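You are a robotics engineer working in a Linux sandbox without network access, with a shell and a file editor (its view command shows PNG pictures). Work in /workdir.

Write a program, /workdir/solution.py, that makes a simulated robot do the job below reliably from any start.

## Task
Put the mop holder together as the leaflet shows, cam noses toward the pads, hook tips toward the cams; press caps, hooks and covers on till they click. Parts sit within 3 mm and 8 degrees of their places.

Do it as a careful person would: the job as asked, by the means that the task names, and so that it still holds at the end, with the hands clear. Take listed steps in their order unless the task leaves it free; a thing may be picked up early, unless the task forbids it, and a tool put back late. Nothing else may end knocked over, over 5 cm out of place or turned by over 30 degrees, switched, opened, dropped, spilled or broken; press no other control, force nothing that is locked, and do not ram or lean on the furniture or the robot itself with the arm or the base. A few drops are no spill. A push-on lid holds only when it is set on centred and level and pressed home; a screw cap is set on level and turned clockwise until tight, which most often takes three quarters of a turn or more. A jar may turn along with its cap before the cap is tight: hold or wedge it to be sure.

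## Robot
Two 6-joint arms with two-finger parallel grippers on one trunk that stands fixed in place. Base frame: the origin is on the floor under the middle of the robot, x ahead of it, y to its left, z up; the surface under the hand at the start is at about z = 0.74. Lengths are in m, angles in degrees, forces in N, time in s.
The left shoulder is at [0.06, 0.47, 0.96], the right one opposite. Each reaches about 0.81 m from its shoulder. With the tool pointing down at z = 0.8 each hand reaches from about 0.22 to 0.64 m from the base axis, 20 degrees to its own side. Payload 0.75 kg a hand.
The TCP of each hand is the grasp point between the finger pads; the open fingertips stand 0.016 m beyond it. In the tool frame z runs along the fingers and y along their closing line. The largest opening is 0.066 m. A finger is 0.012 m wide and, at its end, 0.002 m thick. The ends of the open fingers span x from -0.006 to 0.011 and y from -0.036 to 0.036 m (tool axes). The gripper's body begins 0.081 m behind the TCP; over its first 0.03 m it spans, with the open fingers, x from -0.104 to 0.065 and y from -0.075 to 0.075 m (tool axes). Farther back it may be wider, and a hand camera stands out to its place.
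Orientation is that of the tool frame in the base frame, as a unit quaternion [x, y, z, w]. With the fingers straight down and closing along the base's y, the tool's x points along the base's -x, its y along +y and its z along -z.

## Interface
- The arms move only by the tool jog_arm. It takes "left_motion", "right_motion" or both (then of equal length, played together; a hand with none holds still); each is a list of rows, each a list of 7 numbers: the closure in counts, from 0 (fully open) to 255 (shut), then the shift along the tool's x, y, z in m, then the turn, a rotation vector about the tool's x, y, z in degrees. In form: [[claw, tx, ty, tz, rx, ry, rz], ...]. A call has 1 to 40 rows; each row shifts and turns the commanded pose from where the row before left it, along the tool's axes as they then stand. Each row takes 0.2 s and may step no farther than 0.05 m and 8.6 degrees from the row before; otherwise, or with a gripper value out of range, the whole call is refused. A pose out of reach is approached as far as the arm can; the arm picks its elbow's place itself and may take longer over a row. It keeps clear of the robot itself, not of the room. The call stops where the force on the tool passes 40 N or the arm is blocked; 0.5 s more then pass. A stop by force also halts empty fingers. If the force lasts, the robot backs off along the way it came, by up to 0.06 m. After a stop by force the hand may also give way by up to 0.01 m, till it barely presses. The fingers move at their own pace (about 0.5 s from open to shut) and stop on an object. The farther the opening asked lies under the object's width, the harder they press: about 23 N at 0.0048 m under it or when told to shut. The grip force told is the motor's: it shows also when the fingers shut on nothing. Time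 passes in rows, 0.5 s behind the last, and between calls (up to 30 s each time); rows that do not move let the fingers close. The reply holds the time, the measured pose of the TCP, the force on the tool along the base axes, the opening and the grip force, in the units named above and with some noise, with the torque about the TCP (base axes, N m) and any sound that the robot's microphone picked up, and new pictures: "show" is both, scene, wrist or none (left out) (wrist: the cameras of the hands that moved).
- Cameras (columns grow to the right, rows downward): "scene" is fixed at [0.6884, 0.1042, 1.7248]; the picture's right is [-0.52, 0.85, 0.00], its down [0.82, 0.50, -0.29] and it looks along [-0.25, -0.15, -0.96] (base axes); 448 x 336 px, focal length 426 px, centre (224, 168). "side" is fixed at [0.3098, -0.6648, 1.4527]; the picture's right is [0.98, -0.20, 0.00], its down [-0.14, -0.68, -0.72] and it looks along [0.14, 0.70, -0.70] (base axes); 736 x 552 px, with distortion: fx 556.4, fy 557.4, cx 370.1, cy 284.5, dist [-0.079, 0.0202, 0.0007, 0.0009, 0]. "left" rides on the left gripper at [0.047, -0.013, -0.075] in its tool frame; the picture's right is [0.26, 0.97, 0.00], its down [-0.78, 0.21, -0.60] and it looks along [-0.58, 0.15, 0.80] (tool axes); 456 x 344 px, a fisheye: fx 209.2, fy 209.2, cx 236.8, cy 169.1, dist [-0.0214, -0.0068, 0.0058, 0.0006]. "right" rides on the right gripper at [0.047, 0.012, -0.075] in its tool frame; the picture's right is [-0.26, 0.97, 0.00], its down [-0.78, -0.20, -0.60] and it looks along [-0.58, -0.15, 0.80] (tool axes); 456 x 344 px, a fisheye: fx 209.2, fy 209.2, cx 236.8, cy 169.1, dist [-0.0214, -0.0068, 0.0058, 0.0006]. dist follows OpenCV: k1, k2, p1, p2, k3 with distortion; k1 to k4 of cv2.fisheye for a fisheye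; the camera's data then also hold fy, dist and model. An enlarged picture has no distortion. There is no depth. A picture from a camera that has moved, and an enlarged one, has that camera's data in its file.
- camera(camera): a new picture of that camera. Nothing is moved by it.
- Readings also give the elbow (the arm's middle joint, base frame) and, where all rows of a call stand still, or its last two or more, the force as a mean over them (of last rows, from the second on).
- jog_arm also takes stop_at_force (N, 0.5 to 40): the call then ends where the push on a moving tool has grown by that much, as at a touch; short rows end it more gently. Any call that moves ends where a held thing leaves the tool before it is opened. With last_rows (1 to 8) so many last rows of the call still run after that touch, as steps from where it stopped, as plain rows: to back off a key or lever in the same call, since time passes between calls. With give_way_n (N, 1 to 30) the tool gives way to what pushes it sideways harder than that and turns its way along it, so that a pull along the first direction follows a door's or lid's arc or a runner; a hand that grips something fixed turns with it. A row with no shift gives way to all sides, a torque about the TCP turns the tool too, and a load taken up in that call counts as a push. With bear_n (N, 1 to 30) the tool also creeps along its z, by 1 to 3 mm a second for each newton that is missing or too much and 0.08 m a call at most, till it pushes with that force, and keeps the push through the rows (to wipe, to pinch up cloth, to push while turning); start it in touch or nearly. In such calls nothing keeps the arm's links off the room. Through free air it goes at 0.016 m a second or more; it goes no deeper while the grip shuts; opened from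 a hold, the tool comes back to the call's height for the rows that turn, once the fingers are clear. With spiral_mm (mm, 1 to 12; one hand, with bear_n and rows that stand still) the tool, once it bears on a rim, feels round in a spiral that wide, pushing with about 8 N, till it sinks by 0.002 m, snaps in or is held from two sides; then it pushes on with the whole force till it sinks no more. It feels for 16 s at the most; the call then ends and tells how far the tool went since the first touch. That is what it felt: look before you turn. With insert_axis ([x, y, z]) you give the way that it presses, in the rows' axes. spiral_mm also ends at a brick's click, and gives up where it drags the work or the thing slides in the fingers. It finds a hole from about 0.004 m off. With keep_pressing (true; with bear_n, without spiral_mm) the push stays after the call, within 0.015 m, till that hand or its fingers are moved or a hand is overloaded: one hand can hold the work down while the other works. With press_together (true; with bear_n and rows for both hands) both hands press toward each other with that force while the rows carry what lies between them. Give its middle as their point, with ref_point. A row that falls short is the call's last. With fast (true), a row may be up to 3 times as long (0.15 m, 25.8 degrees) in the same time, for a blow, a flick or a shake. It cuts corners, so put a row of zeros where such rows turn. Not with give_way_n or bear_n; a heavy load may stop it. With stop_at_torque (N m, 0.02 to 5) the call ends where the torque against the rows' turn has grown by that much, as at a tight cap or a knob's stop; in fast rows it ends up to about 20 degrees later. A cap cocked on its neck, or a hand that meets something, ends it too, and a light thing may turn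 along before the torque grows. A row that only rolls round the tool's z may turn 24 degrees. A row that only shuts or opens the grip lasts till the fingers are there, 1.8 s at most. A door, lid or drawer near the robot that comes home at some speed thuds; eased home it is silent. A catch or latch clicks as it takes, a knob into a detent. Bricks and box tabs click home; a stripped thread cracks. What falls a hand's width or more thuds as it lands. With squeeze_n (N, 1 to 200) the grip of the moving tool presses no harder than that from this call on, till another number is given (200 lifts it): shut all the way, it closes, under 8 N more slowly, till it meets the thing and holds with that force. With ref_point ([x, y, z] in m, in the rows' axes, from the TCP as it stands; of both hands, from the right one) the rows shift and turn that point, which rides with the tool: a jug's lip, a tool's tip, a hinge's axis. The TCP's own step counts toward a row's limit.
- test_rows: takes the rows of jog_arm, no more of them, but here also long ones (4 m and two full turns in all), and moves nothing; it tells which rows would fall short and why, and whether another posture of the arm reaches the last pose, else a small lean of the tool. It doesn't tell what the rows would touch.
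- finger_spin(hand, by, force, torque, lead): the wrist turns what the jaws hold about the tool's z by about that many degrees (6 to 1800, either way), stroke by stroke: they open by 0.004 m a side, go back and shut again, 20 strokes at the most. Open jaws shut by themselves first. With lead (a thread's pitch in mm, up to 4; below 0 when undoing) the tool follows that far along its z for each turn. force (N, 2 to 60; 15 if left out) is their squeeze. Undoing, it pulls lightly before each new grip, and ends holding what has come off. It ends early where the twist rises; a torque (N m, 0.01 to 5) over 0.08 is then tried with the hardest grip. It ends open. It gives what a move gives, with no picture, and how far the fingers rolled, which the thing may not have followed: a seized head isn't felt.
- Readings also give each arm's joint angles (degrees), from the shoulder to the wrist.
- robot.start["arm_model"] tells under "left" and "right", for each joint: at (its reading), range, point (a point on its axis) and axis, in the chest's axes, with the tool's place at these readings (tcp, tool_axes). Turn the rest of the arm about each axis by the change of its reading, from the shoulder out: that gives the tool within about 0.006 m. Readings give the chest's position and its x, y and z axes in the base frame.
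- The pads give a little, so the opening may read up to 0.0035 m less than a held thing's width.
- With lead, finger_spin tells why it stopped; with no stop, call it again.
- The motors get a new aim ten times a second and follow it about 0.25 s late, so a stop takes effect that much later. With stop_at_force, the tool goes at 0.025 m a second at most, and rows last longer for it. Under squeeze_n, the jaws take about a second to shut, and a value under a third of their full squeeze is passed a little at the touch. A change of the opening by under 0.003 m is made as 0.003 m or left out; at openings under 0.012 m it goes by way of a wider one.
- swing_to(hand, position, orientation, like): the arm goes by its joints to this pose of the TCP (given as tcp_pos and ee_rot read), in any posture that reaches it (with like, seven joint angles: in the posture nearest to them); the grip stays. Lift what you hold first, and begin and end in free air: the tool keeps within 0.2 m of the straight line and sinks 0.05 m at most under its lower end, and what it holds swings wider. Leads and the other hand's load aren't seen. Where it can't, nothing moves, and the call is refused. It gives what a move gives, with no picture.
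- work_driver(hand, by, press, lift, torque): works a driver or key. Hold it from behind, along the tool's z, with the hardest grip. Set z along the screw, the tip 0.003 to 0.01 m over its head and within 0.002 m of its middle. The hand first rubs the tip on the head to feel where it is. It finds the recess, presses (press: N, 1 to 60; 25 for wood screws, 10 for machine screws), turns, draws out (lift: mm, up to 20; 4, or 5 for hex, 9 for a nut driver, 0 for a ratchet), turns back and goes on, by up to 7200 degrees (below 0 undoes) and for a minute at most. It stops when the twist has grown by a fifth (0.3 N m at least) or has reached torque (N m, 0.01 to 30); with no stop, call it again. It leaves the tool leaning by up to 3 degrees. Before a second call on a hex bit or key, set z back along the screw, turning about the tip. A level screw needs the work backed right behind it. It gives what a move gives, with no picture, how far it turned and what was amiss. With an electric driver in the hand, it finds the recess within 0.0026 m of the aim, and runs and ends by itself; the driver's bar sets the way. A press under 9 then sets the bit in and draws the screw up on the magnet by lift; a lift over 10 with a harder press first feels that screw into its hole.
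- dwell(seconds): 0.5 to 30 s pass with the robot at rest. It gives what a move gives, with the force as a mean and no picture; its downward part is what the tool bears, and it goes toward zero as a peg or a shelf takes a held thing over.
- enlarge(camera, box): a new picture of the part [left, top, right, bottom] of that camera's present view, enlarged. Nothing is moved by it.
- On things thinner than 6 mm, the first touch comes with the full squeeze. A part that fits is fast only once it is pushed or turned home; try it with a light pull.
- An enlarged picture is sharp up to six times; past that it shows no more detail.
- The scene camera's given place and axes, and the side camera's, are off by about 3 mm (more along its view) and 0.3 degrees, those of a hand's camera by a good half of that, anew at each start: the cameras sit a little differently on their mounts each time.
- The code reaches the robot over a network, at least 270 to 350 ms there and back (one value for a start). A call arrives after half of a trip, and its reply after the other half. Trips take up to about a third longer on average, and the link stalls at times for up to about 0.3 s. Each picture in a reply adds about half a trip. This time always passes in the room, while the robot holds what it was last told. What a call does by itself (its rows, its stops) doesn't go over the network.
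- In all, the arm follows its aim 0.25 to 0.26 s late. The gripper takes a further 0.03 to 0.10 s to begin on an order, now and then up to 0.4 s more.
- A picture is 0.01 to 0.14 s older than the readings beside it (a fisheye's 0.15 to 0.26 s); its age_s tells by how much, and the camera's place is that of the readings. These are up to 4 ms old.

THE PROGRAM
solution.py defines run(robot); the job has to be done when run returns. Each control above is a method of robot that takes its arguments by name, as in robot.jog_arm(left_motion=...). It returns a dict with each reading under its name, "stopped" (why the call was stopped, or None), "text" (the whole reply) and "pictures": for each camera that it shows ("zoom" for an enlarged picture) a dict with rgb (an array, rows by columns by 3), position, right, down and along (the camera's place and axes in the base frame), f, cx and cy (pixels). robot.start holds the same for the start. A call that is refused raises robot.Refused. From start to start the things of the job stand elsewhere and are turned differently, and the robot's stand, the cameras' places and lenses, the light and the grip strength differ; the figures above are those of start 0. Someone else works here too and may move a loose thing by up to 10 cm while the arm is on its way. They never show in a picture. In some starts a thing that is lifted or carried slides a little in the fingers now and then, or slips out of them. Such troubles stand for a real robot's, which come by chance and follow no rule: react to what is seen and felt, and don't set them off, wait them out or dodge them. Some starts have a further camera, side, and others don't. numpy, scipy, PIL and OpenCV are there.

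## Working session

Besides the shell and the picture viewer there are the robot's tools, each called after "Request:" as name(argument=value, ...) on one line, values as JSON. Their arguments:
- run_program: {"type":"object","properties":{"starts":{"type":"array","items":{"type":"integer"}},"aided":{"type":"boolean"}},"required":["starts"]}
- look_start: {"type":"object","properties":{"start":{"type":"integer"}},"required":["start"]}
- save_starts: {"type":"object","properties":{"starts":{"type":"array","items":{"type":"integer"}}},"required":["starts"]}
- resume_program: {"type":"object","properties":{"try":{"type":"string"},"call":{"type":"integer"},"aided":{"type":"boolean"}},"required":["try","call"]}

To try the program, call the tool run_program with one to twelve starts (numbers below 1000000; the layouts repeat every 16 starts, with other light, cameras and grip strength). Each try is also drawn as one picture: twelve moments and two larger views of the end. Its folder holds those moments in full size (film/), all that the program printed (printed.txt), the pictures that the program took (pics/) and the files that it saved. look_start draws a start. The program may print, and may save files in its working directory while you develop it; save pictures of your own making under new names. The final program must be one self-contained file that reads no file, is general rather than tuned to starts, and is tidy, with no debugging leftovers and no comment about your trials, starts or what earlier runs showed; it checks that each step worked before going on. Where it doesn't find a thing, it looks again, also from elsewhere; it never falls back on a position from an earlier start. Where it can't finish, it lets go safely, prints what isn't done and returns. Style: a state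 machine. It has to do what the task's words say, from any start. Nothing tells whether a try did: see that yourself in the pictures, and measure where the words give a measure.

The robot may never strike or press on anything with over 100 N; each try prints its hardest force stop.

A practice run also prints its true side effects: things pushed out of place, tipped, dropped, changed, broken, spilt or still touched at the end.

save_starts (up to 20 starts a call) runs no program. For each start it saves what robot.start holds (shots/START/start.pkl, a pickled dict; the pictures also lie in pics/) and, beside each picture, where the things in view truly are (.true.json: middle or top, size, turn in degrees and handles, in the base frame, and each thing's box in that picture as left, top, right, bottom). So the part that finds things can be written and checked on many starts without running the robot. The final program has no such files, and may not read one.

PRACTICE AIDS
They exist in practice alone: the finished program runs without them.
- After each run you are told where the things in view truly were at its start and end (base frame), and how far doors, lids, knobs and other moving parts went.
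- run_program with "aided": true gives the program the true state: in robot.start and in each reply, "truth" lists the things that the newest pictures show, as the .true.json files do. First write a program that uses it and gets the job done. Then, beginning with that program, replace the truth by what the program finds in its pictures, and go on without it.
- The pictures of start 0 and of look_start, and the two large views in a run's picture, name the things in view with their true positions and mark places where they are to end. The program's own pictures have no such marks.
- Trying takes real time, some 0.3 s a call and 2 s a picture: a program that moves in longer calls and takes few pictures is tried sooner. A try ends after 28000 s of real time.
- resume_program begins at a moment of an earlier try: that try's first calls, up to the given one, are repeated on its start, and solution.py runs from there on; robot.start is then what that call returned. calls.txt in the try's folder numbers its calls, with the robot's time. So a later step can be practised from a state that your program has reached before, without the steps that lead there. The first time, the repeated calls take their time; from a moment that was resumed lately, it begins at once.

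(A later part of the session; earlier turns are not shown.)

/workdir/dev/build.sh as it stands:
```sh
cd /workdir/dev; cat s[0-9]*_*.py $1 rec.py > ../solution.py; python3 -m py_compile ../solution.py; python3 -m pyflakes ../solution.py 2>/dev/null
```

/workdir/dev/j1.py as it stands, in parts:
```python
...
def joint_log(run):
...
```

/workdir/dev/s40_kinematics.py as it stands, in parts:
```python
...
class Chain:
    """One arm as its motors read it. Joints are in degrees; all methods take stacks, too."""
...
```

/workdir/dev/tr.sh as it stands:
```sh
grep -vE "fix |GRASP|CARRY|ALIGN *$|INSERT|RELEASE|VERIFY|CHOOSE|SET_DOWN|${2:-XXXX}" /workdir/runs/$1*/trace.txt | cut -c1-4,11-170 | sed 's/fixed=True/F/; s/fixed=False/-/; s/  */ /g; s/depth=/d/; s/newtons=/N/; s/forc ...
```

View /tmp/m.png

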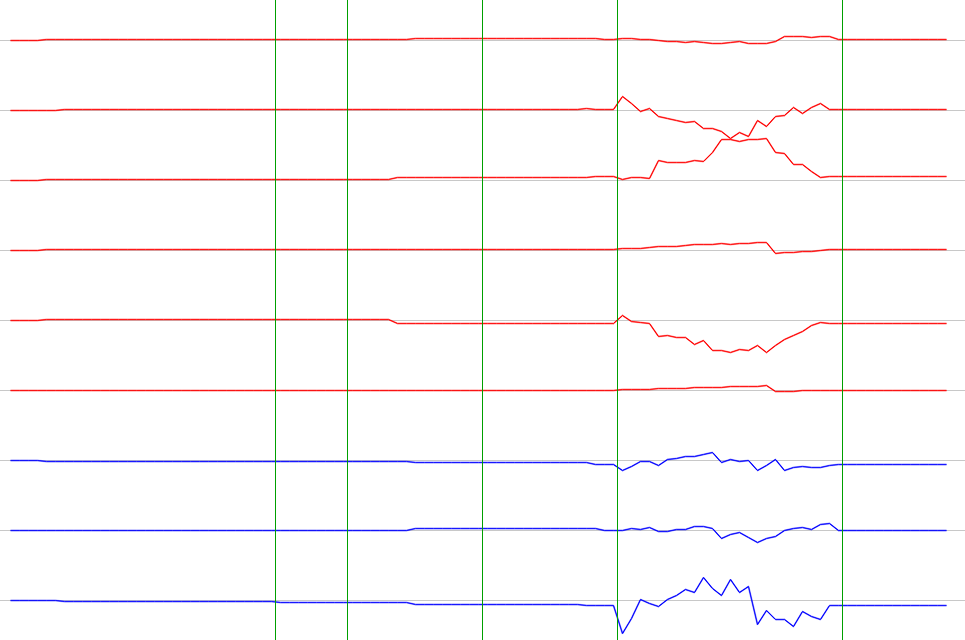

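```bash
cd /workdir/dev; cat > j5.py <<'E'
from j1 import *
D=joint_log('008')['right'];ch=Chain('right',np.array([0.06,-0.47,0.96]))
for r in D[1:4]+D[61:90]:
    print(r['call'],'dc',(r['qc']-r['path'][0])[[1,2,4]],'raw',r['raw'],'e',(r['q']-r['qc']))
E
python3 j5.py | sed 's/  */ /g; s/\[ /[/g; s/\b0\././g'
```

```text
2 dc [4.2 1.77 -.91] raw [35.3 49.6 50.7 5.1 69.2 -60.1] e [-.09 -.19 -.63 .52 .29 .12]
3 dc [. . .] raw [35.3 49.6 50.8 5.1 69.2 -60.1] e [-.1 -.19 -.58 .52 .24 .12]
4 dc [. . .] raw [35.3 49.6 50.8 5.1 69.2 -60.1] e [-.1 -.19 -.58 .52 .24 .12]
70 dc [. . .] raw [35.3 49.6 50.8 5.1 69.1 -60.1] e [-.08 -.18 -.52 .52 .19 .12]
71 dc [.1 -.01 -.1 ] raw [35.3 49.9 50.8 5.1 69.2 -60.1] e [-.07 .03 -.55 .53 .33 .12]
72 dc [.11 -.01 -.1 ] raw [35.3 49.9 50.8 5.1 69. -60.1] e [-.07 -.08 -.52 .52 .26 .12]
73 dc [.11 -.01 -.1 ] raw [35.3 49.9 50.8 5.1 68.9 -60.1] e [-.1 -.2 -.5 .52 .27 .12]
74 dc [.11 -.01 -.09] raw [35.3 50.1 50.8 5.1 68.8 -60.1] e [-.09 -.15 -.5 .52 .27 .12]
75 dc [.11 -.01 -.09] raw [35.3 50.1 51.1 5.1 68.5 -60.1] e [-.1 -.28 -.18 .52 .08 .12]
76 dc [.11 -.01 -.09] raw [35.3 50.1 51.1 5.1 68.5 -60.1] e [-.12 -.32 -.2 .52 .12 .12]
77 dc [.11 -.01 -.09] raw [35.3 50.2 51.1 5.1 68.4 -60.1] e [-.12 -.34 -.19 .52 .11 .12]
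78 dc [.11 -.02 -.09] raw [35.3 50.3 51.1 5.1 68.3 -60.1] e [-.13 -.38 -.17 .51 .12 .12]
79 dc [.11 -.02 -.09] raw [35.3 50.4 51.1 5.1 68.1 -60.1] e [-.11 -.37 -.12 .52 .04 .12]
80 dc [.11 -.02 -.09] raw [35.3 50.4 51.1 5.1 68.1 -60.1] e [-.13 -.47 -.11 .52 .12 .12]
81 dc [.11 -.02 -.09] raw [35.3 50.5 51.3 5.1 67.9 -60.1] e [-.14 -.48 .07 .51 -.03 .12]
82 dc [.11 -.02 -.09] raw [35.3 50.6 51.5 5.1 67.8 -60.1] e [-.16 -.54 .3 .51 -. .12]
83 dc [.11 -.02 -.09] raw [35.4 50.6 51.5 5.1 67.7 -60.1] e [-.14 -.65 .32 .48 -.02 .12]
84 dc [.11 -.02 -.09] raw [35.4 50.8 51.5 5.1 67.7 -60.1] e [-.12 -.55 .31 .49 .04 .12]
85 dc [.11 -.02 -.09] raw [35.4 50.8 51.5 5.1 67.6 -60.1] e [-.15 -.62 .37 .48 .05 .12]
86 dc [.11 -.02 -.09] raw [35.4 51.2 51.5 5.1 67.6 -60.1] e [-.14 -.36 .39 .48 .15 .12]
87 dc [.11 -.02 -.09] raw [35.4 51.2 51.5 5.1 67.4 -60.1] e [-.15 -.46 .44 .48 .05 .12]
88 dc [.11 -.03 -.09] raw [35.4 51.4 51.3 4.9 67.5 -60.2] e [-.11 -.3 .24 .3 .18 .02]
89 dc [.11 -.03 -.09] raw [35.5 51.6 51.3 4.9 67.5 -60.2] e [-.03 -.29 .25 .29 .29 .02]
90 dc [.11 -.03 -.09] raw [35.5 51.8 51.1 4.9 67.5 -60.2] e [-.04 -.16 .1 .29 .38 .02]
91 dc [.11 -.03 -.09] raw [35.5 51.8 51.1 4.9 67.5 -60.2] e [-.04 -.27 .12 .29 .46 .01]
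92 dc [.11 -.03 -.09] raw [35.5 52.1 51. 4.9 67.5 -60.2] e [-.05 -.17 .04 .29 .57 .01]
93 dc [.12 -.03 -.09] raw [35.5 52.2 50.9 4.9 67.5 -60.2] e [-.03 -.12 -.02 .3 .63 .01]
94 dc [.12 -.03 -.08] raw [35.5 52.2 50.9 4.9 67.4 -60.2] e [-.03 -.23 .03 .29 .63 .01]
95 dc [.12 -.03 -.08] raw [35.5 52.4 50.9 4.9 67.3 -60.2] e [-.07 -.23 .06 .28 .65 .01]
96 dc [. . .] raw [35.5 52.4 50.9 4.9 67.3 -60.2] e [-.07 -.23 .06 .28 .65 .01]
97 dc [. . .] raw [35.5 52.4 50.9 4.9 67.3 -60.2] e [-.07 -.23 .06 .28 .65 .01]
98 dc [. . .] raw [35.5 52.4 50.9 4.9 67.3 -60.2] e [-.07 -.23 .06 .28 .65 .01]
```

```bash
cd /workdir/dev && wc -l *.py build.sh tr.sh && cat s10_geometry.py s20_things.py
```

```text
    17 d1.py
    28 d2.py
    23 d3.py
    27 d4.py
    24 d5.py
    22 d6.py
    15 d7.py
    87 dims.py
    26 e6.py
    13 e8.py
    23 j1.py
    11 j2.py
     9 j3.py
    10 j4.py
     4 j5.py
    62 k0.py
    10 kin.py
    36 lib.py
    20 p1.py
    64 rec.py
   170 s10_geometry.py
   171 s20_things.py
   207 s30_view.py
    97 s40_kinematics.py
   198 s50_planning.py
   177 s60_arm.py
   269 s70_seeing.py
   308 s80_job.py
    26 t1.py
    22 t2.py
    21 t3.py
    20 t4.py
    25 util.py
     1 build.sh
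     1 tr.sh
  2244 total
import functools
import itertools
from dataclasses import dataclass, field

import cv2
import numpy as np
from scipy.spatial.transform import Rotation

MM = 0.001
DEG = np.pi / 180
UP = np.array([0.0, 0.0, 1.0])


# ---------------------------------------------------------------------------
# Poses: 4 x 4 matrices. A twist is a shift followed by a rotation vector.
# ---------------------------------------------------------------------------

def rot(axis, degrees):
    """Rotation matrix about x, y or z; a stack of them for an array of angles."""
    angle = np.asarray(degrees, float) * DEG
    i = "xyz".index(axis)
    j, k = (i + 1) % 3, (i + 2) % 3
    R = np.zeros(angle.shape + (3, 3))
    R[..., i, i] = 1
    R[..., j, j] = R[..., k, k] = np.cos(angle)
    R[..., k, j] = np.sin(angle)
    R[..., j, k] = -np.sin(angle)
    return R


def pose(R=np.eye(3), p=(0, 0, 0)):
    p = np.asarray(p, float)
    T = np.zeros(np.broadcast_shapes(R.shape[:-2], p.shape[:-1]) + (4, 4))
    T[..., :3, :3], T[..., :3, 3], T[..., 3, 3] = R, p, 1
    return T


def inv(T):
    return np.linalg.inv(T)


def apply(T, points):
    return np.asarray(points) @ T[:3, :3].T + T[:3, 3]


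def shifted(T, shift):
    return pose(p=shift) @ T


def unit(v):
    return v / np.maximum(np.linalg.norm(v, axis=-1, keepdims=True), 1e-12)


def from_twist(twist):
    return pose(Rotation.from_rotvec(twist[3:]).as_matrix(), twist[:3])


def to_twist(T):
    return np.concatenate([T[..., :3, 3], Rotation.from_matrix(T[..., :3, :3]).as_rotvec()], -1)


def angle_between(a, b):
    return np.arccos(np.clip(np.sum(unit(a) * unit(b), -1), -1, 1)) / DEG


def spread(mm, degrees):
    """Covariance of a twist, from the standard deviations of its shift and its turn."""
    return np.diag(np.r_[np.ones(3) * mm * MM, np.ones(3) * degrees * DEG] ** 2)


def adjoint(T):
    """Carries a twist from the frame T into the frame in which T is given."""
    A = np.zeros((6, 6))
    A[:3, :3] = A[3:, 3:] = T[:3, :3]
    A[:3, 3:] = np.cross(T[:3, 3], T[:3, :3].T).T
    return A


# ---------------------------------------------------------------------------
# Shapes: unions of convex solids, for ray casting, edge fitting and clearances
# ---------------------------------------------------------------------------

def rectangle(width, depth, z, x=0.0, y=0.0):
    corners = ((1, 1), (-1, 1), (-1, -1), (1, -1))
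    return np.array([(x + i * width / 2, y + j * depth / 2, z) for i, j in corners]) * MM


def circle(diameter, z, x=0.0, y=0.0, angles=np.arange(0, 360, 15)):
    r = diameter / 2
    return np.array([(x + r * np.cos(a), y + r * np.sin(a), z) for a in angles * DEG]) * MM


class Solid:
    """A convex solid lofted through rising rings of points, less an optional convex hole."""

    def __init__(self, colour, *rings, hole=None):
        self.colour, self.hole = np.array(colour, float), hole
        low, high = np.array(rings[:-1]), np.array(rings[1:])
        self.rings = rings = np.array(rings)
        self.points = rings.reshape(-1, 3)
        self.centre = self.points.mean(0)
        self.radius = np.linalg.norm(self.points - self.centre, axis=1).max()
        walls = unit(np.cross(np.roll(low, -1, 1) - low, high - low))
        lid = np.tile(UP, (1, rings.shape[1], 1))
        self.normals = np.vstack([walls.reshape(-1, 3), -UP, UP])
        self.offsets = np.r_[np.sum(walls * low, -1).ravel(), -rings[0, 0, 2], rings[-1, 0, 2]]
        around = (rings, np.roll(rings, -1, 1), np.vstack([-lid, walls]), np.vstack([walls, lid]))
        upward = (low, high, np.roll(walls, 1, 1), walls)
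        # Each edge: its two ends and the normals of its two faces.
        self.edges = np.vstack([np.stack(e, 2).reshape(-1, 4, 3) for e in (around, upward)])
        if hole:
            self.edges = np.vstack([self.edges, hole.edges])

    def span(self, origin, rays):
        """Where rays enter and leave the solid, and through which faces."""
        slope = rays @ self.normals.T
        slope[np.abs(slope) < 1e-12] = 1e-12
        reach = (self.offsets - self.normals @ origin) / slope
        enter, leave = np.where(slope < 0, reach, -np.inf), np.where(slope > 0, reach, np.inf)
        return enter.max(1), leave.min(1), enter.argmax(1), leave.argmin(1)

    def hit(self, origin, rays):
        """Distance to the surface along each ray, the normal there, and whether it is in the hole."""
        near, far, face, _ = self.span(origin, rays)
        normal, sunk = self.normals[face], np.zeros(len(rays), bool)
        if self.hole:
            hole_near, hole_far, _, hole_face = self.hole.span(origin, rays)
            sunk = (hole_near < near + 1e-7) & (near < hole_far)
            near = np.where(sunk, hole_far, near)
            normal[sunk] = -self.hole.normals[hole_face[sunk]]
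        return np.where((near < far - 1e-7) & (near > 0), near, np.inf), normal, sunk


def block(colour, width, depth, bottom, top, x=0.0, y=0.0, hole=None):
    rings = rectangle(width, depth, bottom, x, y), rectangle(width, depth, top, x, y)
    return Solid(colour, *rings, hole=hole)


def rod(colour, profile, x=0.0, y=0.0):
    return Solid(colour, *[circle(diameter, z, x, y) for diameter, z in profile])


class Shape:
    def __init__(self, *solids):
        self.solids = solids
        self.points = np.vstack([s.points for s in solids])
        self.edges = np.vstack([s.edges for s in solids])
        self.centre = (self.points.min(0) + self.points.max(0)) / 2
        self.radius = np.linalg.norm(self.points - self.centre, axis=1).max()


def cast(bodies, origin, rays):
    """Casts unit rays at (shape, pose) pairs: distance, shaded colour and number of the body hit."""
    depth = np.full(len(rays), np.inf)
    colour = np.full((len(rays), 3), np.nan)
    owner = np.full(len(rays), -1)
    for number, (shape, T) in enumerate(bodies):
        start, local = apply(inv(T), origin), rays @ T[:3, :3]
        for solid in shape.solids:
            offset = solid.centre - start
            close = np.flatnonzero(offset @ offset - (local @ offset) ** 2 < solid.radius ** 2)
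            if not len(close):
                continue
            distance, normal, sunk = solid.hit(start, local[close])
            first = distance < depth[close]
            light = (0.62 + 0.38 * np.clip(normal @ T[2, :3], -0.3, 1)) * np.where(sunk, 0.72, 1)
            hits = close[first]
            depth[hits], owner[hits] = distance[first], number
            colour[hits] = light[first, None] * solid.colour
    return depth, colour, owner


# ---------------------------------------------------------------------------
# The things of the job, in millimetres. The rail's frame lies on the board under
# the rail's middle: x runs from each pin to its pad, y from the hooks to the pins.
# ---------------------------------------------------------------------------

GREY, WOOD, BEIGE, BLACK = (150, 153, 157), (168, 137, 100), (160, 150, 130), (40, 40, 40)
ORANGE, GREEN, RED, BLUE = (215, 105, 25), (55, 138, 62), (190, 76, 72), (70, 118, 178)

BOARD_LEVEL = 0.749
BOARD_LOW, BOARD_HIGH = np.array([-420, -205]) * MM, np.array([420, 145]) * MM
PINS = [(x, 16) for x in (-120, -20, 80)]
POCKETS = [(x, 14) for x in (-67, 33, 133)]
SOCKETS = [(x, -30) for x in (-120, -20, 80)]
BOSSES = [(-167, 0), (167, 0)]
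STAND_HOLES = [(x, -100) for x in (180, 240, 300)]


def make_rail():
    solids = [block(GREY, 379.6, 89.6, 0.4, 7.9)]
    for at in PINS:
        solids.append(rod(GREY, [(9.9, 7.9), (9.9, 31.2), (9.2, 32.6)], *at))
        solids.append(rod(GREY, [(5.6, 32.6), (5.6, 38.8), (3.1, 41.1)], *at))
    for at in POCKETS:
        hole = block(GREY, 13.2, 37.2, 8, 17.7, *at)
        solids.append(block(GREY, 18.6, 42.7, 7.9, 17.7, *at, hole=hole))
    for at in SOCKETS:
        hole = block(GREY, 9, 9, 8, 15.8, *at)
        solids.append(block(GREY, 15.7, 15.7, 7.9, 15.8, *at, hole=hole))
        solids.append(block((66, 67, 69), 9.2, 9.2, 7.9, 8.1, *at))
    for x, y in BOSSES:
        sizes = (15.8, 47.9, 7.9), (15.8, 47.9, 14.2), (13.1, 45.1, 17.3)
        solids.append(Solid(GREY, *[rectangle(*size, x, y) for size in sizes]))
        solids += [rod((70, 70, 70), [(6, 17), (6, 17.35)], x, screw) for screw in (-13, 13)]
    return Shape(*solids)


def make_bench():
    """The hooks' stand, the brackets round the rail, the board and the table."""
    solids = [block(WOOD, 160, 28, 0, 14, *STAND_HOLES[1])]
    for i, j in itertools.product((-1, 1), repeat=2):
        solids.append(block(BLACK, 29, 8, 0, 6, i * 184.5, j * 50))
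        solids.append(block(BLACK, 8, 29, 0, 6, i * 195, j * 39.5))
    board, table = block(WOOD, 840, 350, -9, 0, 0, -30), block(BEIGE, 2000, 540, -30, -9, 0, 26)
    return Shape(*solids, board, table)


def make_cam():
    def ring(z):
        return np.vstack([circle(15.7, z, 17, 0, np.linspace(-69.3, 69.3, 11)),
                          circle(27.7, z, 0, 0, np.linspace(69.3, 290.7, 17))])
    bore = rod(ORANGE, [(10.9, 0.3), (10.9, 23.7)])
    return Shape(Solid(ORANGE, ring(0.3), ring(23.7), hole=bore))


def make_pad():
    sizes = (9, 32.7, 0.3), (12, 35.8, 3.4), (12, 35.8, 27.7)
    return Shape(Solid(BLACK, *[rectangle(*size) for size in sizes]))


def make_cap():
    rings = [circle(*size) for size in ((20.9, 0.2), (20.9, 11.6), (11, 13.3), (1, 14))]
    return Shape(Solid(GREEN, *rings, hole=rod(GREEN, [(6.6, 0.2), (6.6, 9)])))


def make_hook():
    peg = Solid(BLUE, rectangle(5, 5, 0), rectangle(7.8, 7.8, 3), rectangle(7.8, 7.8, 11))
    return Shape(peg, block(BLUE, 11.5, 11.7, 11, 13), block(BLUE, 11.3, 7.8, 13, 54.2),
                 block(BLUE, 11.4, 19.6, 54.2, 60.7, 0, 5.9))


def make_cover():
    return Shape(block(RED, 24.5, 57, 0.1, 14.9, hole=block(RED, 17, 49, 0.1, 11)))


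RAIL, BENCH = make_rail(), make_bench()


def finger_shape(gap):
    """The tapering ends of both fingers, in the tool's frame."""
    half = gap / MM / 2
    return Shape(*[Solid(BLACK, rectangle(35.8, 18.1, -30, -1.6, s * (half + 13.65)),
                         rectangle(10.1, 1.5, 16, 2, s * (half + 0.75))) for s in (-1, 1)])


def palm_shape(gap):
    """The rest of the hand but for its camera: knuckles, slide, wrist and the housing at its back."""
    knuckle = (42, -81, -6), (56, -45, -3), (56, -37, -3), (40, -29, -2)
    solids = [Solid(BLACK, *[rectangle(width, 22, z, x, s * (gap / MM / 2 + 16))
                             for width, z, x in knuckle]) for s in (-1, 1)]
    housing = (22, -138, -76), (58, -113, -89), (8, -91, -103)
    solids.append(Solid(BLACK, *[rectangle(width, 44, z, x) for width, z, x in housing]))
    return Shape(*solids, block(BLACK, 70, 150, -113, -81, -6), block(BLACK, 66, 56, -225, -113, -3),
                 block(BLACK, 40, 30, -135, -113, -52))


def camera_shape(side):
    y = 14.5 if side == "right" else -14.5
    return Shape(Solid(BLACK, rectangle(6, 18, -71.5, 54, y), rectangle(24, 22, -83, 53, y),
                       rectangle(8, 18, -95, 52, y)))


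PINCH = np.array([2, 0, 14]) * MM   # where the fingertips bear on a thing, in the tool's frame


@dataclass
class Grip:
    """A way to pinch a part; at heading 0 the fingers close along its y."""
    heading: float
    point: tuple
    width: float
    cost: float = 0.0
    tilts: tuple = (0, 180)   # least and greatest lean of the tool from the part's axis


@dataclass(eq=False)
class Kind:
    name: str
    shape: Shape
    places: list        # of its seats on the rail
    level: float        # of its foot when it is seated
    entry: float        # how far above that it first meets the rail
    turns: tuple        # turns about its axis that leave it the same
    rests: list         # how it can lie on a flat top
    grips: list
    clicks: bool
    grasps: np.ndarray = field(init=False)   # tool poses in the part's frame
    widths: np.ndarray = field(init=False)
    costs: np.ndarray = field(init=False)

    def __post_init__(self):
        found = []
        for grip, flip, tilt in itertools.product(self.grips, (0, 180), range(-175, 181, 5)):
            if grip.tilts[0] <= abs(tilt) <= grip.tilts[1]:
                R = rot("z", grip.heading + flip) @ rot("y", 180 - tilt)
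                found.append((pose(R, np.array(grip.point) * MM - R @ PINCH), grip.width * MM, grip.cost))
        self.grasps, self.widths, self.costs = (np.array(column) for column in zip(*found))

    def lying(self, R, centre, level):
        """Its pose when it is turned by R, has its centre over this point and stands on this level."""
        turned = self.shape.points @ R.T
        return pose(R, [*(centre[:2] - (R @ self.shape.centre)[:2]), level - turned[:, 2].min()])


UPRIGHT, UPSIDE_DOWN = np.eye(3), rot("x", 180)

CAM = Kind("cam", make_cam(), PINS, 8, 33, (0,), [UPRIGHT, rot("x", 90) @ rot("z", -20.7)],
           [Grip(heading, (0, 0, 12), 28, abs(heading) / 30) for heading in (-16, -8, 0, 8, 16)]
           + [Grip(90, (5.5, 0, 12), 39, 2.0)], clicks=False)
PAD = Kind("pad", make_pad(), POCKETS, 8, 10, (0, 180),
           [UPRIGHT, rot("y", 90), rot("x", 90), UPSIDE_DOWN],
           [Grip(0, (0, 0, 17.5), 36)]
           + [Grip(90, (0, y, z), 12, 0.5 + abs(y) / 12 + (z - 17.5) / 4)
              for y, z in ((0, 17.5), (-8, 18.5), (8, 18.5), (-11.5, 21), (11.5, 21))], clicks=False)
CAP = Kind("cap", make_cap(), PINS, 32.6, 8.5, tuple(range(0, 360, 15)),
           [UPRIGHT, rot("x", 90), UPSIDE_DOWN],
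           [Grip(heading, (0, 0, z), 21, cost)
            for heading in range(0, 180, 15) for z, cost in ((5.5, 0.0), (7, 0.4))], clicks=True)
HOOK = Kind("hook", make_hook(), SOCKETS, 5, 11, (0,),
            [rot("y", 90), rot("y", -90), rot("x", 92.3), rot("x", -76.7)],
            [Grip(90, (0, 0, z), 12, abs(z - 34) / 20) for z in (26, 34, 44)]
            + [Grip(0, (0, 0, 28), 8, 1.5, tilts=(45, 135))], clicks=True)
COVER = Kind("cover", make_cover(), BOSSES, 8, 9.4, (0, 180),
             [UPRIGHT, rot("y", 90), UPSIDE_DOWN],
             [Grip(90, (0, y, z), 25, abs(y) / 12 + (z - 6) / 6)
              for y in (-16, -8, 0, 8, 16) for z in (6, 8.5)]
             + [Grip(0, (0, 0, 7.5), 58, 1.0)], clicks=True)

KINDS = (CAM, PAD, CAP, HOOK, COVER)
LEAFLET_STEPS = ((CAM, PAD), (CAP,), (HOOK, COVER))
```

```bash
cd /workdir/dev && cat s60_arm.py rec.py build.sh tr.sh
```

```text
# ---------------------------------------------------------------------------
# Moving an arm. Its joints are springs with friction: each trails its aim by a
# dead band, which is taken up beforehand, and the readings close the loop.
# ---------------------------------------------------------------------------

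STIFFNESS = np.array([43, 265, 227, 78, 37, 10.4]) * DEG   # N m for each degree of trailing
ROW_SHIFT, ROW_TURN, MOST_ROWS = 30 * MM, 8.0 * DEG, 40


class Interrupted(Exception):
    """A move was stopped: the arm met something, or the part left the fingers."""


class Arm:
    def __init__(self, robot, side):
        self.robot, self.side = robot, side
        start = robot.start
        self.chain = Chain(side, np.add(start["chest position"], start["arm_model"][side]["point"][1]).round(3))
        self.calibration = Calibration(self.chain)
        self._read(start)
        self.aim = self.joints.copy()
        self.play = np.zeros(6)   # how far each aim leads within its dead band, from -1 to 1
        self.claw = 0
        self.clicks = 0
        self.lens = View(start["pictures"][side])
        self.mount = inv(self.chain.tool(self.joints)) @ self.lens.T
        self.white = np.ones(3)

    def _read(self, reply):
        def reading(name):
            return np.array(reply[f"{self.side}_{name}"], float)

        self.gap, self.force = float(reading("finger_gap")), reading("contact_force")
        joints = np.delete(reading("joint angles"), 2)
        tcp = self.chain.tool(joints)[:3, 3]
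        J = (self.chain.tool(joints + np.eye(6) * 1e-3)[:, :3, 3] - tcp).T / 1e-3
        self.joints = joints + J.T @ np.linalg.solve(J @ J.T + np.eye(3) * 1e-5, reading("tcp_pos") - tcp)

    @property
    def hand(self):
        return self.calibration.hand(self.joints)

    def bodies(self):
        return [(finger_shape(self.gap), self.hand), (palm_shape(self.gap), self.hand)]

    def jacobian(self, point):
        """Shift of a point that rides with the hand, and the hand's turn, for a degree of each joint."""
        moved = self.calibration.hand(self.joints + np.eye(6) * 1e-3) @ inv(self.hand)
        return to_twist(pose(p=-point) @ moved @ pose(p=point)).T / 1e-3

    def dead_band(self):
        wrist = self.chain.frames(self.joints)[1]
        reach = np.linalg.norm(wrist[:2, 3] - self.chain.shoulder[:2])
        return np.array([0.17, 1.6 * reach, 0.48, 0.11, 0.19, 0.17])

    def send(self, aims, shift=ROW_SHIFT, **options):
        """Leads the motors' aim through these joint angles."""
        path, before = [self.aim], self.joints
        for aim in aims:
            step = to_twist(inv(self.chain.tool(path[-1])) @ self.chain.tool(aim))
            count = 1 + int(max(np.linalg.norm(step[:3]) / shift, np.linalg.norm(step[3:]) / ROW_TURN))
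            path.extend(np.linspace(path[-1], aim, count + 1)[1:])
        tools = self.chain.tool(np.array(path))
        steps = to_twist(inv(tools[:-1]) @ tools[1:]) / np.repeat([1, DEG], 3)
        rows = [[self.claw, *step] for step in steps.tolist()]
        self.aim = path[-1]
        for first in range(0, len(rows), MOST_ROWS):
            reply = self.robot.jog_arm(**{f"{self.side}_motion": rows[first:first + MOST_ROWS]}, **options)
            self._read(reply)
            self.clicks += "click" in reply["text"]
            if reply["stopped"]:
                self.aim, self.play = self.joints.copy(), np.zeros(6)
                raise Interrupted(reply["stopped"])
        band = self.dead_band()
        for change in np.diff(path, axis=0):
            self.play = np.clip(self.play + change / band, -1, 1)
        if len(aims) == 1:
            moved = self.joints - before
            self.play = np.where(np.abs(moved) > 0.14, np.sign(moved), self.play)

    def lead(self, offsets):
        """Aims that take the joints through these offsets from where they are."""
        aims, play, last = [], self.play, np.zeros(6)
        for offset in offsets:
            moving = np.abs(offset - last) > 0.05
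            play, last = np.where(moving, np.sign(offset - last), play), np.where(moving, offset, last)
            aims.append(self.aim + last + 0.85 * self.dead_band() * (play - self.play))
        return aims

    def joints_for(self, hands, like):
        joints = like + (self.calibration.joints(hands) - like + 180) % 360 - 180
        return np.clip(joints, JOINT_LOW - 2, JOINT_HIGH + 2)

    def follow(self, path, shift=ROW_SHIFT):
        """Goes through these joint angles in free air."""
        self.aim = self.joints + self.play * self.dead_band()
        self.send(self.lead(path - self.joints), shift)

    def line_to(self, target, shift=15 * MM):
        """Goes straight to a hand pose nearby."""
        start = self.hand
        twist = to_twist(inv(start) @ target)
        shares = np.linspace(0, 1, 2 + int(np.linalg.norm(twist[:3]) / shift))[1:]
        hands = np.array([start @ from_twist(share * twist) for share in shares])
        self.follow(self.joints_for(hands, self.joints))

    def settle(self, target, point, sideways, upward, tries=5):
        """Nudges the hand toward a pose, till what it has at this point is within the tolerances.

        Joints that would have to turn back through a wide dead band are left alone where others will do.
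        """
        scale = np.r_[sideways, sideways, upward, [1.2 * DEG] * 3]
        for _ in range(tries):
            error = to_twist(pose(p=-point) @ target @ inv(self.hand) @ pose(p=point)) / scale
            if np.linalg.norm(error[:2]) < 1 and np.abs(error).max() < 1:
                break
            J, band, choices = self.jacobian(point) / scale[:, None], self.dead_band(), []
            for used in itertools.product((0, 1), repeat=6):
                part = J * used
                nudge = np.linalg.solve(part.T @ part + 0.01 * np.eye(6), part.T @ error)
                unsure = (0.03 + 0.15 * band * np.abs(np.sign(nudge) - self.play)) * used
                choices.append((np.sum((error - J @ nudge) ** 2) + np.sum((J * unsure) ** 2), nudge))
            nudge = min(choices, key=lambda choice: choice[0])[1]
            if np.abs(nudge).max() <= 0.05:
                break
            self.follow(self.joints + nudge[None])

    def travel(self, target, terrain, load=None, clearance=22 * MM):
        """Goes to a hand pose over all that stands between. load holds points of what the hand carries."""
        start = self.hand
        shares = np.linspace(0, 1, 25)[:, None]
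        between = self.joints + shares * (self.joints_for(target, np.zeros(6)) - self.joints)
        hands = self.calibration.hand(between)
        hands[:, :3, 3] = start[:3, 3] + shares * (target[:3, 3] - start[:3, 3])
        points = np.vstack([*hand_points(self.side, int(self.gap / MM)), *([] if load is None else [load])])
        room = terrain.headroom(hands, points, terrain.WIDENINGS[-1])
        needed = hands[:, 2, 3] + np.maximum(clearance - room, 0)
        hands[:, 2, 3] = np.minimum(np.maximum.accumulate(needed), np.maximum.accumulate(needed[::-1])[::-1])
        for _ in range(3):
            padded = np.pad(hands[:, 2, 3], 1, "edge")
            hands[:, 2, 3] = np.maximum(padded[1:-1], (padded[:-2] + padded[2:]) / 2)
        if hands[0, 2, 3] > start[2, 3] + 3 * MM:
            self.line_to(hands[0])
        steps = to_twist(inv(hands[:-1]) @ hands[1:]) / np.repeat([ROW_SHIFT, ROW_TURN], 3)
        stride = int(np.clip(0.9 / np.linalg.norm(steps, axis=1).mean(), 1, 4))
        self.follow(self.joints_for(hands, between)[stride::stride])
        self.line_to(target)
        self.calibration.loosen(tool=spread(0.6, 0.2))

    def bear(self, start, target, point, force):
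        """Aims the hand at a pose, and beyond it as far as presses the point down with this force.

        start holds the joints, aim and play from when the hand was last in free air.
        """
        joints, aim, play = start
        offset = self.joints_for(target, joints) - joints
        offset += self.jacobian(point)[:3].T @ (-force * UP) / DEG / STIFFNESS
        leaning = np.clip(play + offset / 0.1, -1, 1)
        self.send([aim + offset + 0.85 * self.dead_band() * (leaning - play)], shift=6 * MM)

    def set_gap(self, gap, **options):
        self.claw = int(round(255 * (1 - gap / MAX_GAP)))
        self.send([self.aim], **options)

    def look(self, point=None, half=100):
        """A picture from the hand's camera: all of it, or so many pixels round a point, enlarged."""
        camera = self.hand @ self.mount
        if point is None:
            picture = self.robot.camera(camera=self.side)["pictures"][self.side]
        else:
            box = self.lens.box(self.lens.pixels(apply(inv(camera), point)), half)
            picture = self.robot.enlarge(camera=self.side, box=box)["pictures"]["zoom"]
        view = View(picture, self.white)
        view.T = camera
        return view


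# ---- development recorder ----
import pickle as _pickle, time as _time, traceback as _tb
_LOG = []
_STATE = dict(call=0, pic=0, clock=0.0, truth=None)
def note(tag, **kw):
    import copy
    _LOG.append(dict(tag=tag, call=_STATE['call'], **copy.deepcopy(kw)))
class _Recorder:
    def __init__(s, robot):
        s._r = robot; s.start = robot.start; s.Refused = robot.Refused
        _LOG.append(dict(tag='start', call=0, r=s._strip(robot.start)))
    def _strip(s, r):
        o = {k: v for k, v in r.items() if k != 'pictures'}
        o['pictures'] = {c: {a: (b if a != 'rgb' else cv2.imencode('.webp', np.ascontiguousarray(b), [cv2.IMWRITE_WEBP_QUALITY, 101])[1] if False else cv2.imencode('.png', np.ascontiguousarray(b))[1]) for a, b in p.items()} for c, p in (r.get('pictures') or {}).items()}
        return o
    def __getattr__(s, name):
        f = getattr(s._r, name)
        def g(**kw):
            r = f(**kw); _STATE['call'] += 1; _STATE['clock'] = r.get('clock', _STATE['clock'])
            if r.get('truth'): _STATE['truth'] = r['truth']
            _LOG.append(dict(tag='call', call=_STATE['call'], name=name, kw=kw, r=s._strip(r)))
            return r
        return g
_run = run
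def run(robot):
    try: _run(_Recorder(robot))
    except Exception: _tb.print_exc(); print(_tb.format_exc())
    finally: _pickle.dump(_LOG, open('log.pkl', 'wb'))
_OUT = []
def _fmt(k, v):
    if k in ('change', 'error'): return '%s=[%s]' % (k[:3], ' '.join('%.1f' % x for x in v * np.repeat([1000, 1 / DEG], 3)))
    if k in ('gap', 'width', 'depth', 'height'): return '%s=%.1f' % (k, v * 1000)
    if k == 'seen': return 'o%.2f s%.2f v%.2f' % (v.overlap, v.support, v.shown)
    if isinstance(v, np.ndarray): return '%s=[%s]' % (k, ' '.join('%.1f' % x for x in v.ravel()))
    if isinstance(v, float): return '%s=%.2f' % (k, v)
    return '%s=%s' % (k, v)
def say(text):
    with open('trace.txt', 'a') as f: f.write('%4d %4.0fs %s\n' % (_STATE['call'], _STATE['clock'], text))
def trace(tag, scene=None, **kw):
    say('    ' + tag + ' ' + ' '.join(_fmt(k, v) for k, v in kw.items()))
    if scene is not None and kw.get('seen') is not None:
        note('seen', what=tag, kind=kw['seen'].kind.name, T=kw['seen'].T)
if 'Assembly' in globals():
    _step = Assembly.step
    def _step2(s, state):
        extra = ''
        if state.__name__ == 'approach':
            p = s.plan; H0 = s.part.T @ p.grasp; H = p.goal @ p.grasp
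            tl = lambda H: np.degrees(np.arctan2(-H[2, 0], -H[2, 2]))
            extra = '%s at %s -> %s %s c%.1f w%.0f tilt %.0f>%.0f q%s' % (s.part.kind.name, (apply(inv(s.rail), s.part.centre) * 1000).round(), '%.0f' % (apply(inv(s.rail), s.seat.T[:3, 3])[0] * 1000) + ('' if p.final else ' STOPOVER'), p.arm.side, p.cost, p.width * 1000, tl(H0), tl(H), p.arm.calibration.joints(H).round())
        say(state.__name__.upper() + ' ' + extra)
        return _step(s, state)
    Assembly.step = _step2
    _look_at = Assembly.look_at
    def _look2(s, *a, **k):
        h0 = s.arm.hand; d = s.arm.calibration.doubt(s.arm.joints)
        sc = _look_at(s, *a, **k)
        note('look', side=s.arm.side, joints=s.arm.joints, hand0=h0, doubt=d, hand=s.arm.hand, mount=s.arm.mount, white=s.arm.white, gap=s.arm.gap, rail=s.rail, held=s.held, kind=s.part and s.part.kind.name,
             loose=[(p.kind.name, p.T) for p in s.loose], seated=[(p.kind.name, p.T) for p in s.seats if p.filled])
        say('      fix ' + _fmt('change', to_twist(inv(h0) @ s.arm.hand))) if np.abs(h0 - s.arm.hand).max() > 0 else None
        return sc
    Assembly.look_at = _look2
cd /workdir/dev; cat s[0-9]*_*.py $1 rec.py > ../solution.py; python3 -m py_compile ../solution.py; python3 -m pyflakes ../solution.py 2>/dev/null
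grep -vE "fix |GRASP|CARRY|ALIGN *$|INSERT|RELEASE|VERIFY|CHOOSE|SET_DOWN|${2:-XXXX}" /workdir/runs/$1*/trace.txt | cut -c1-4,11-170 | sed 's/fixed=True/F/; s/fixed=False/-/; s/  */ /g; s/depth=/d/; s/newtons=/N/; s/force=/f/; s/err=/e/; s/cha=/c/; s/gap=/g/; s/\. / /g; s/-0\.0/0/g'
```

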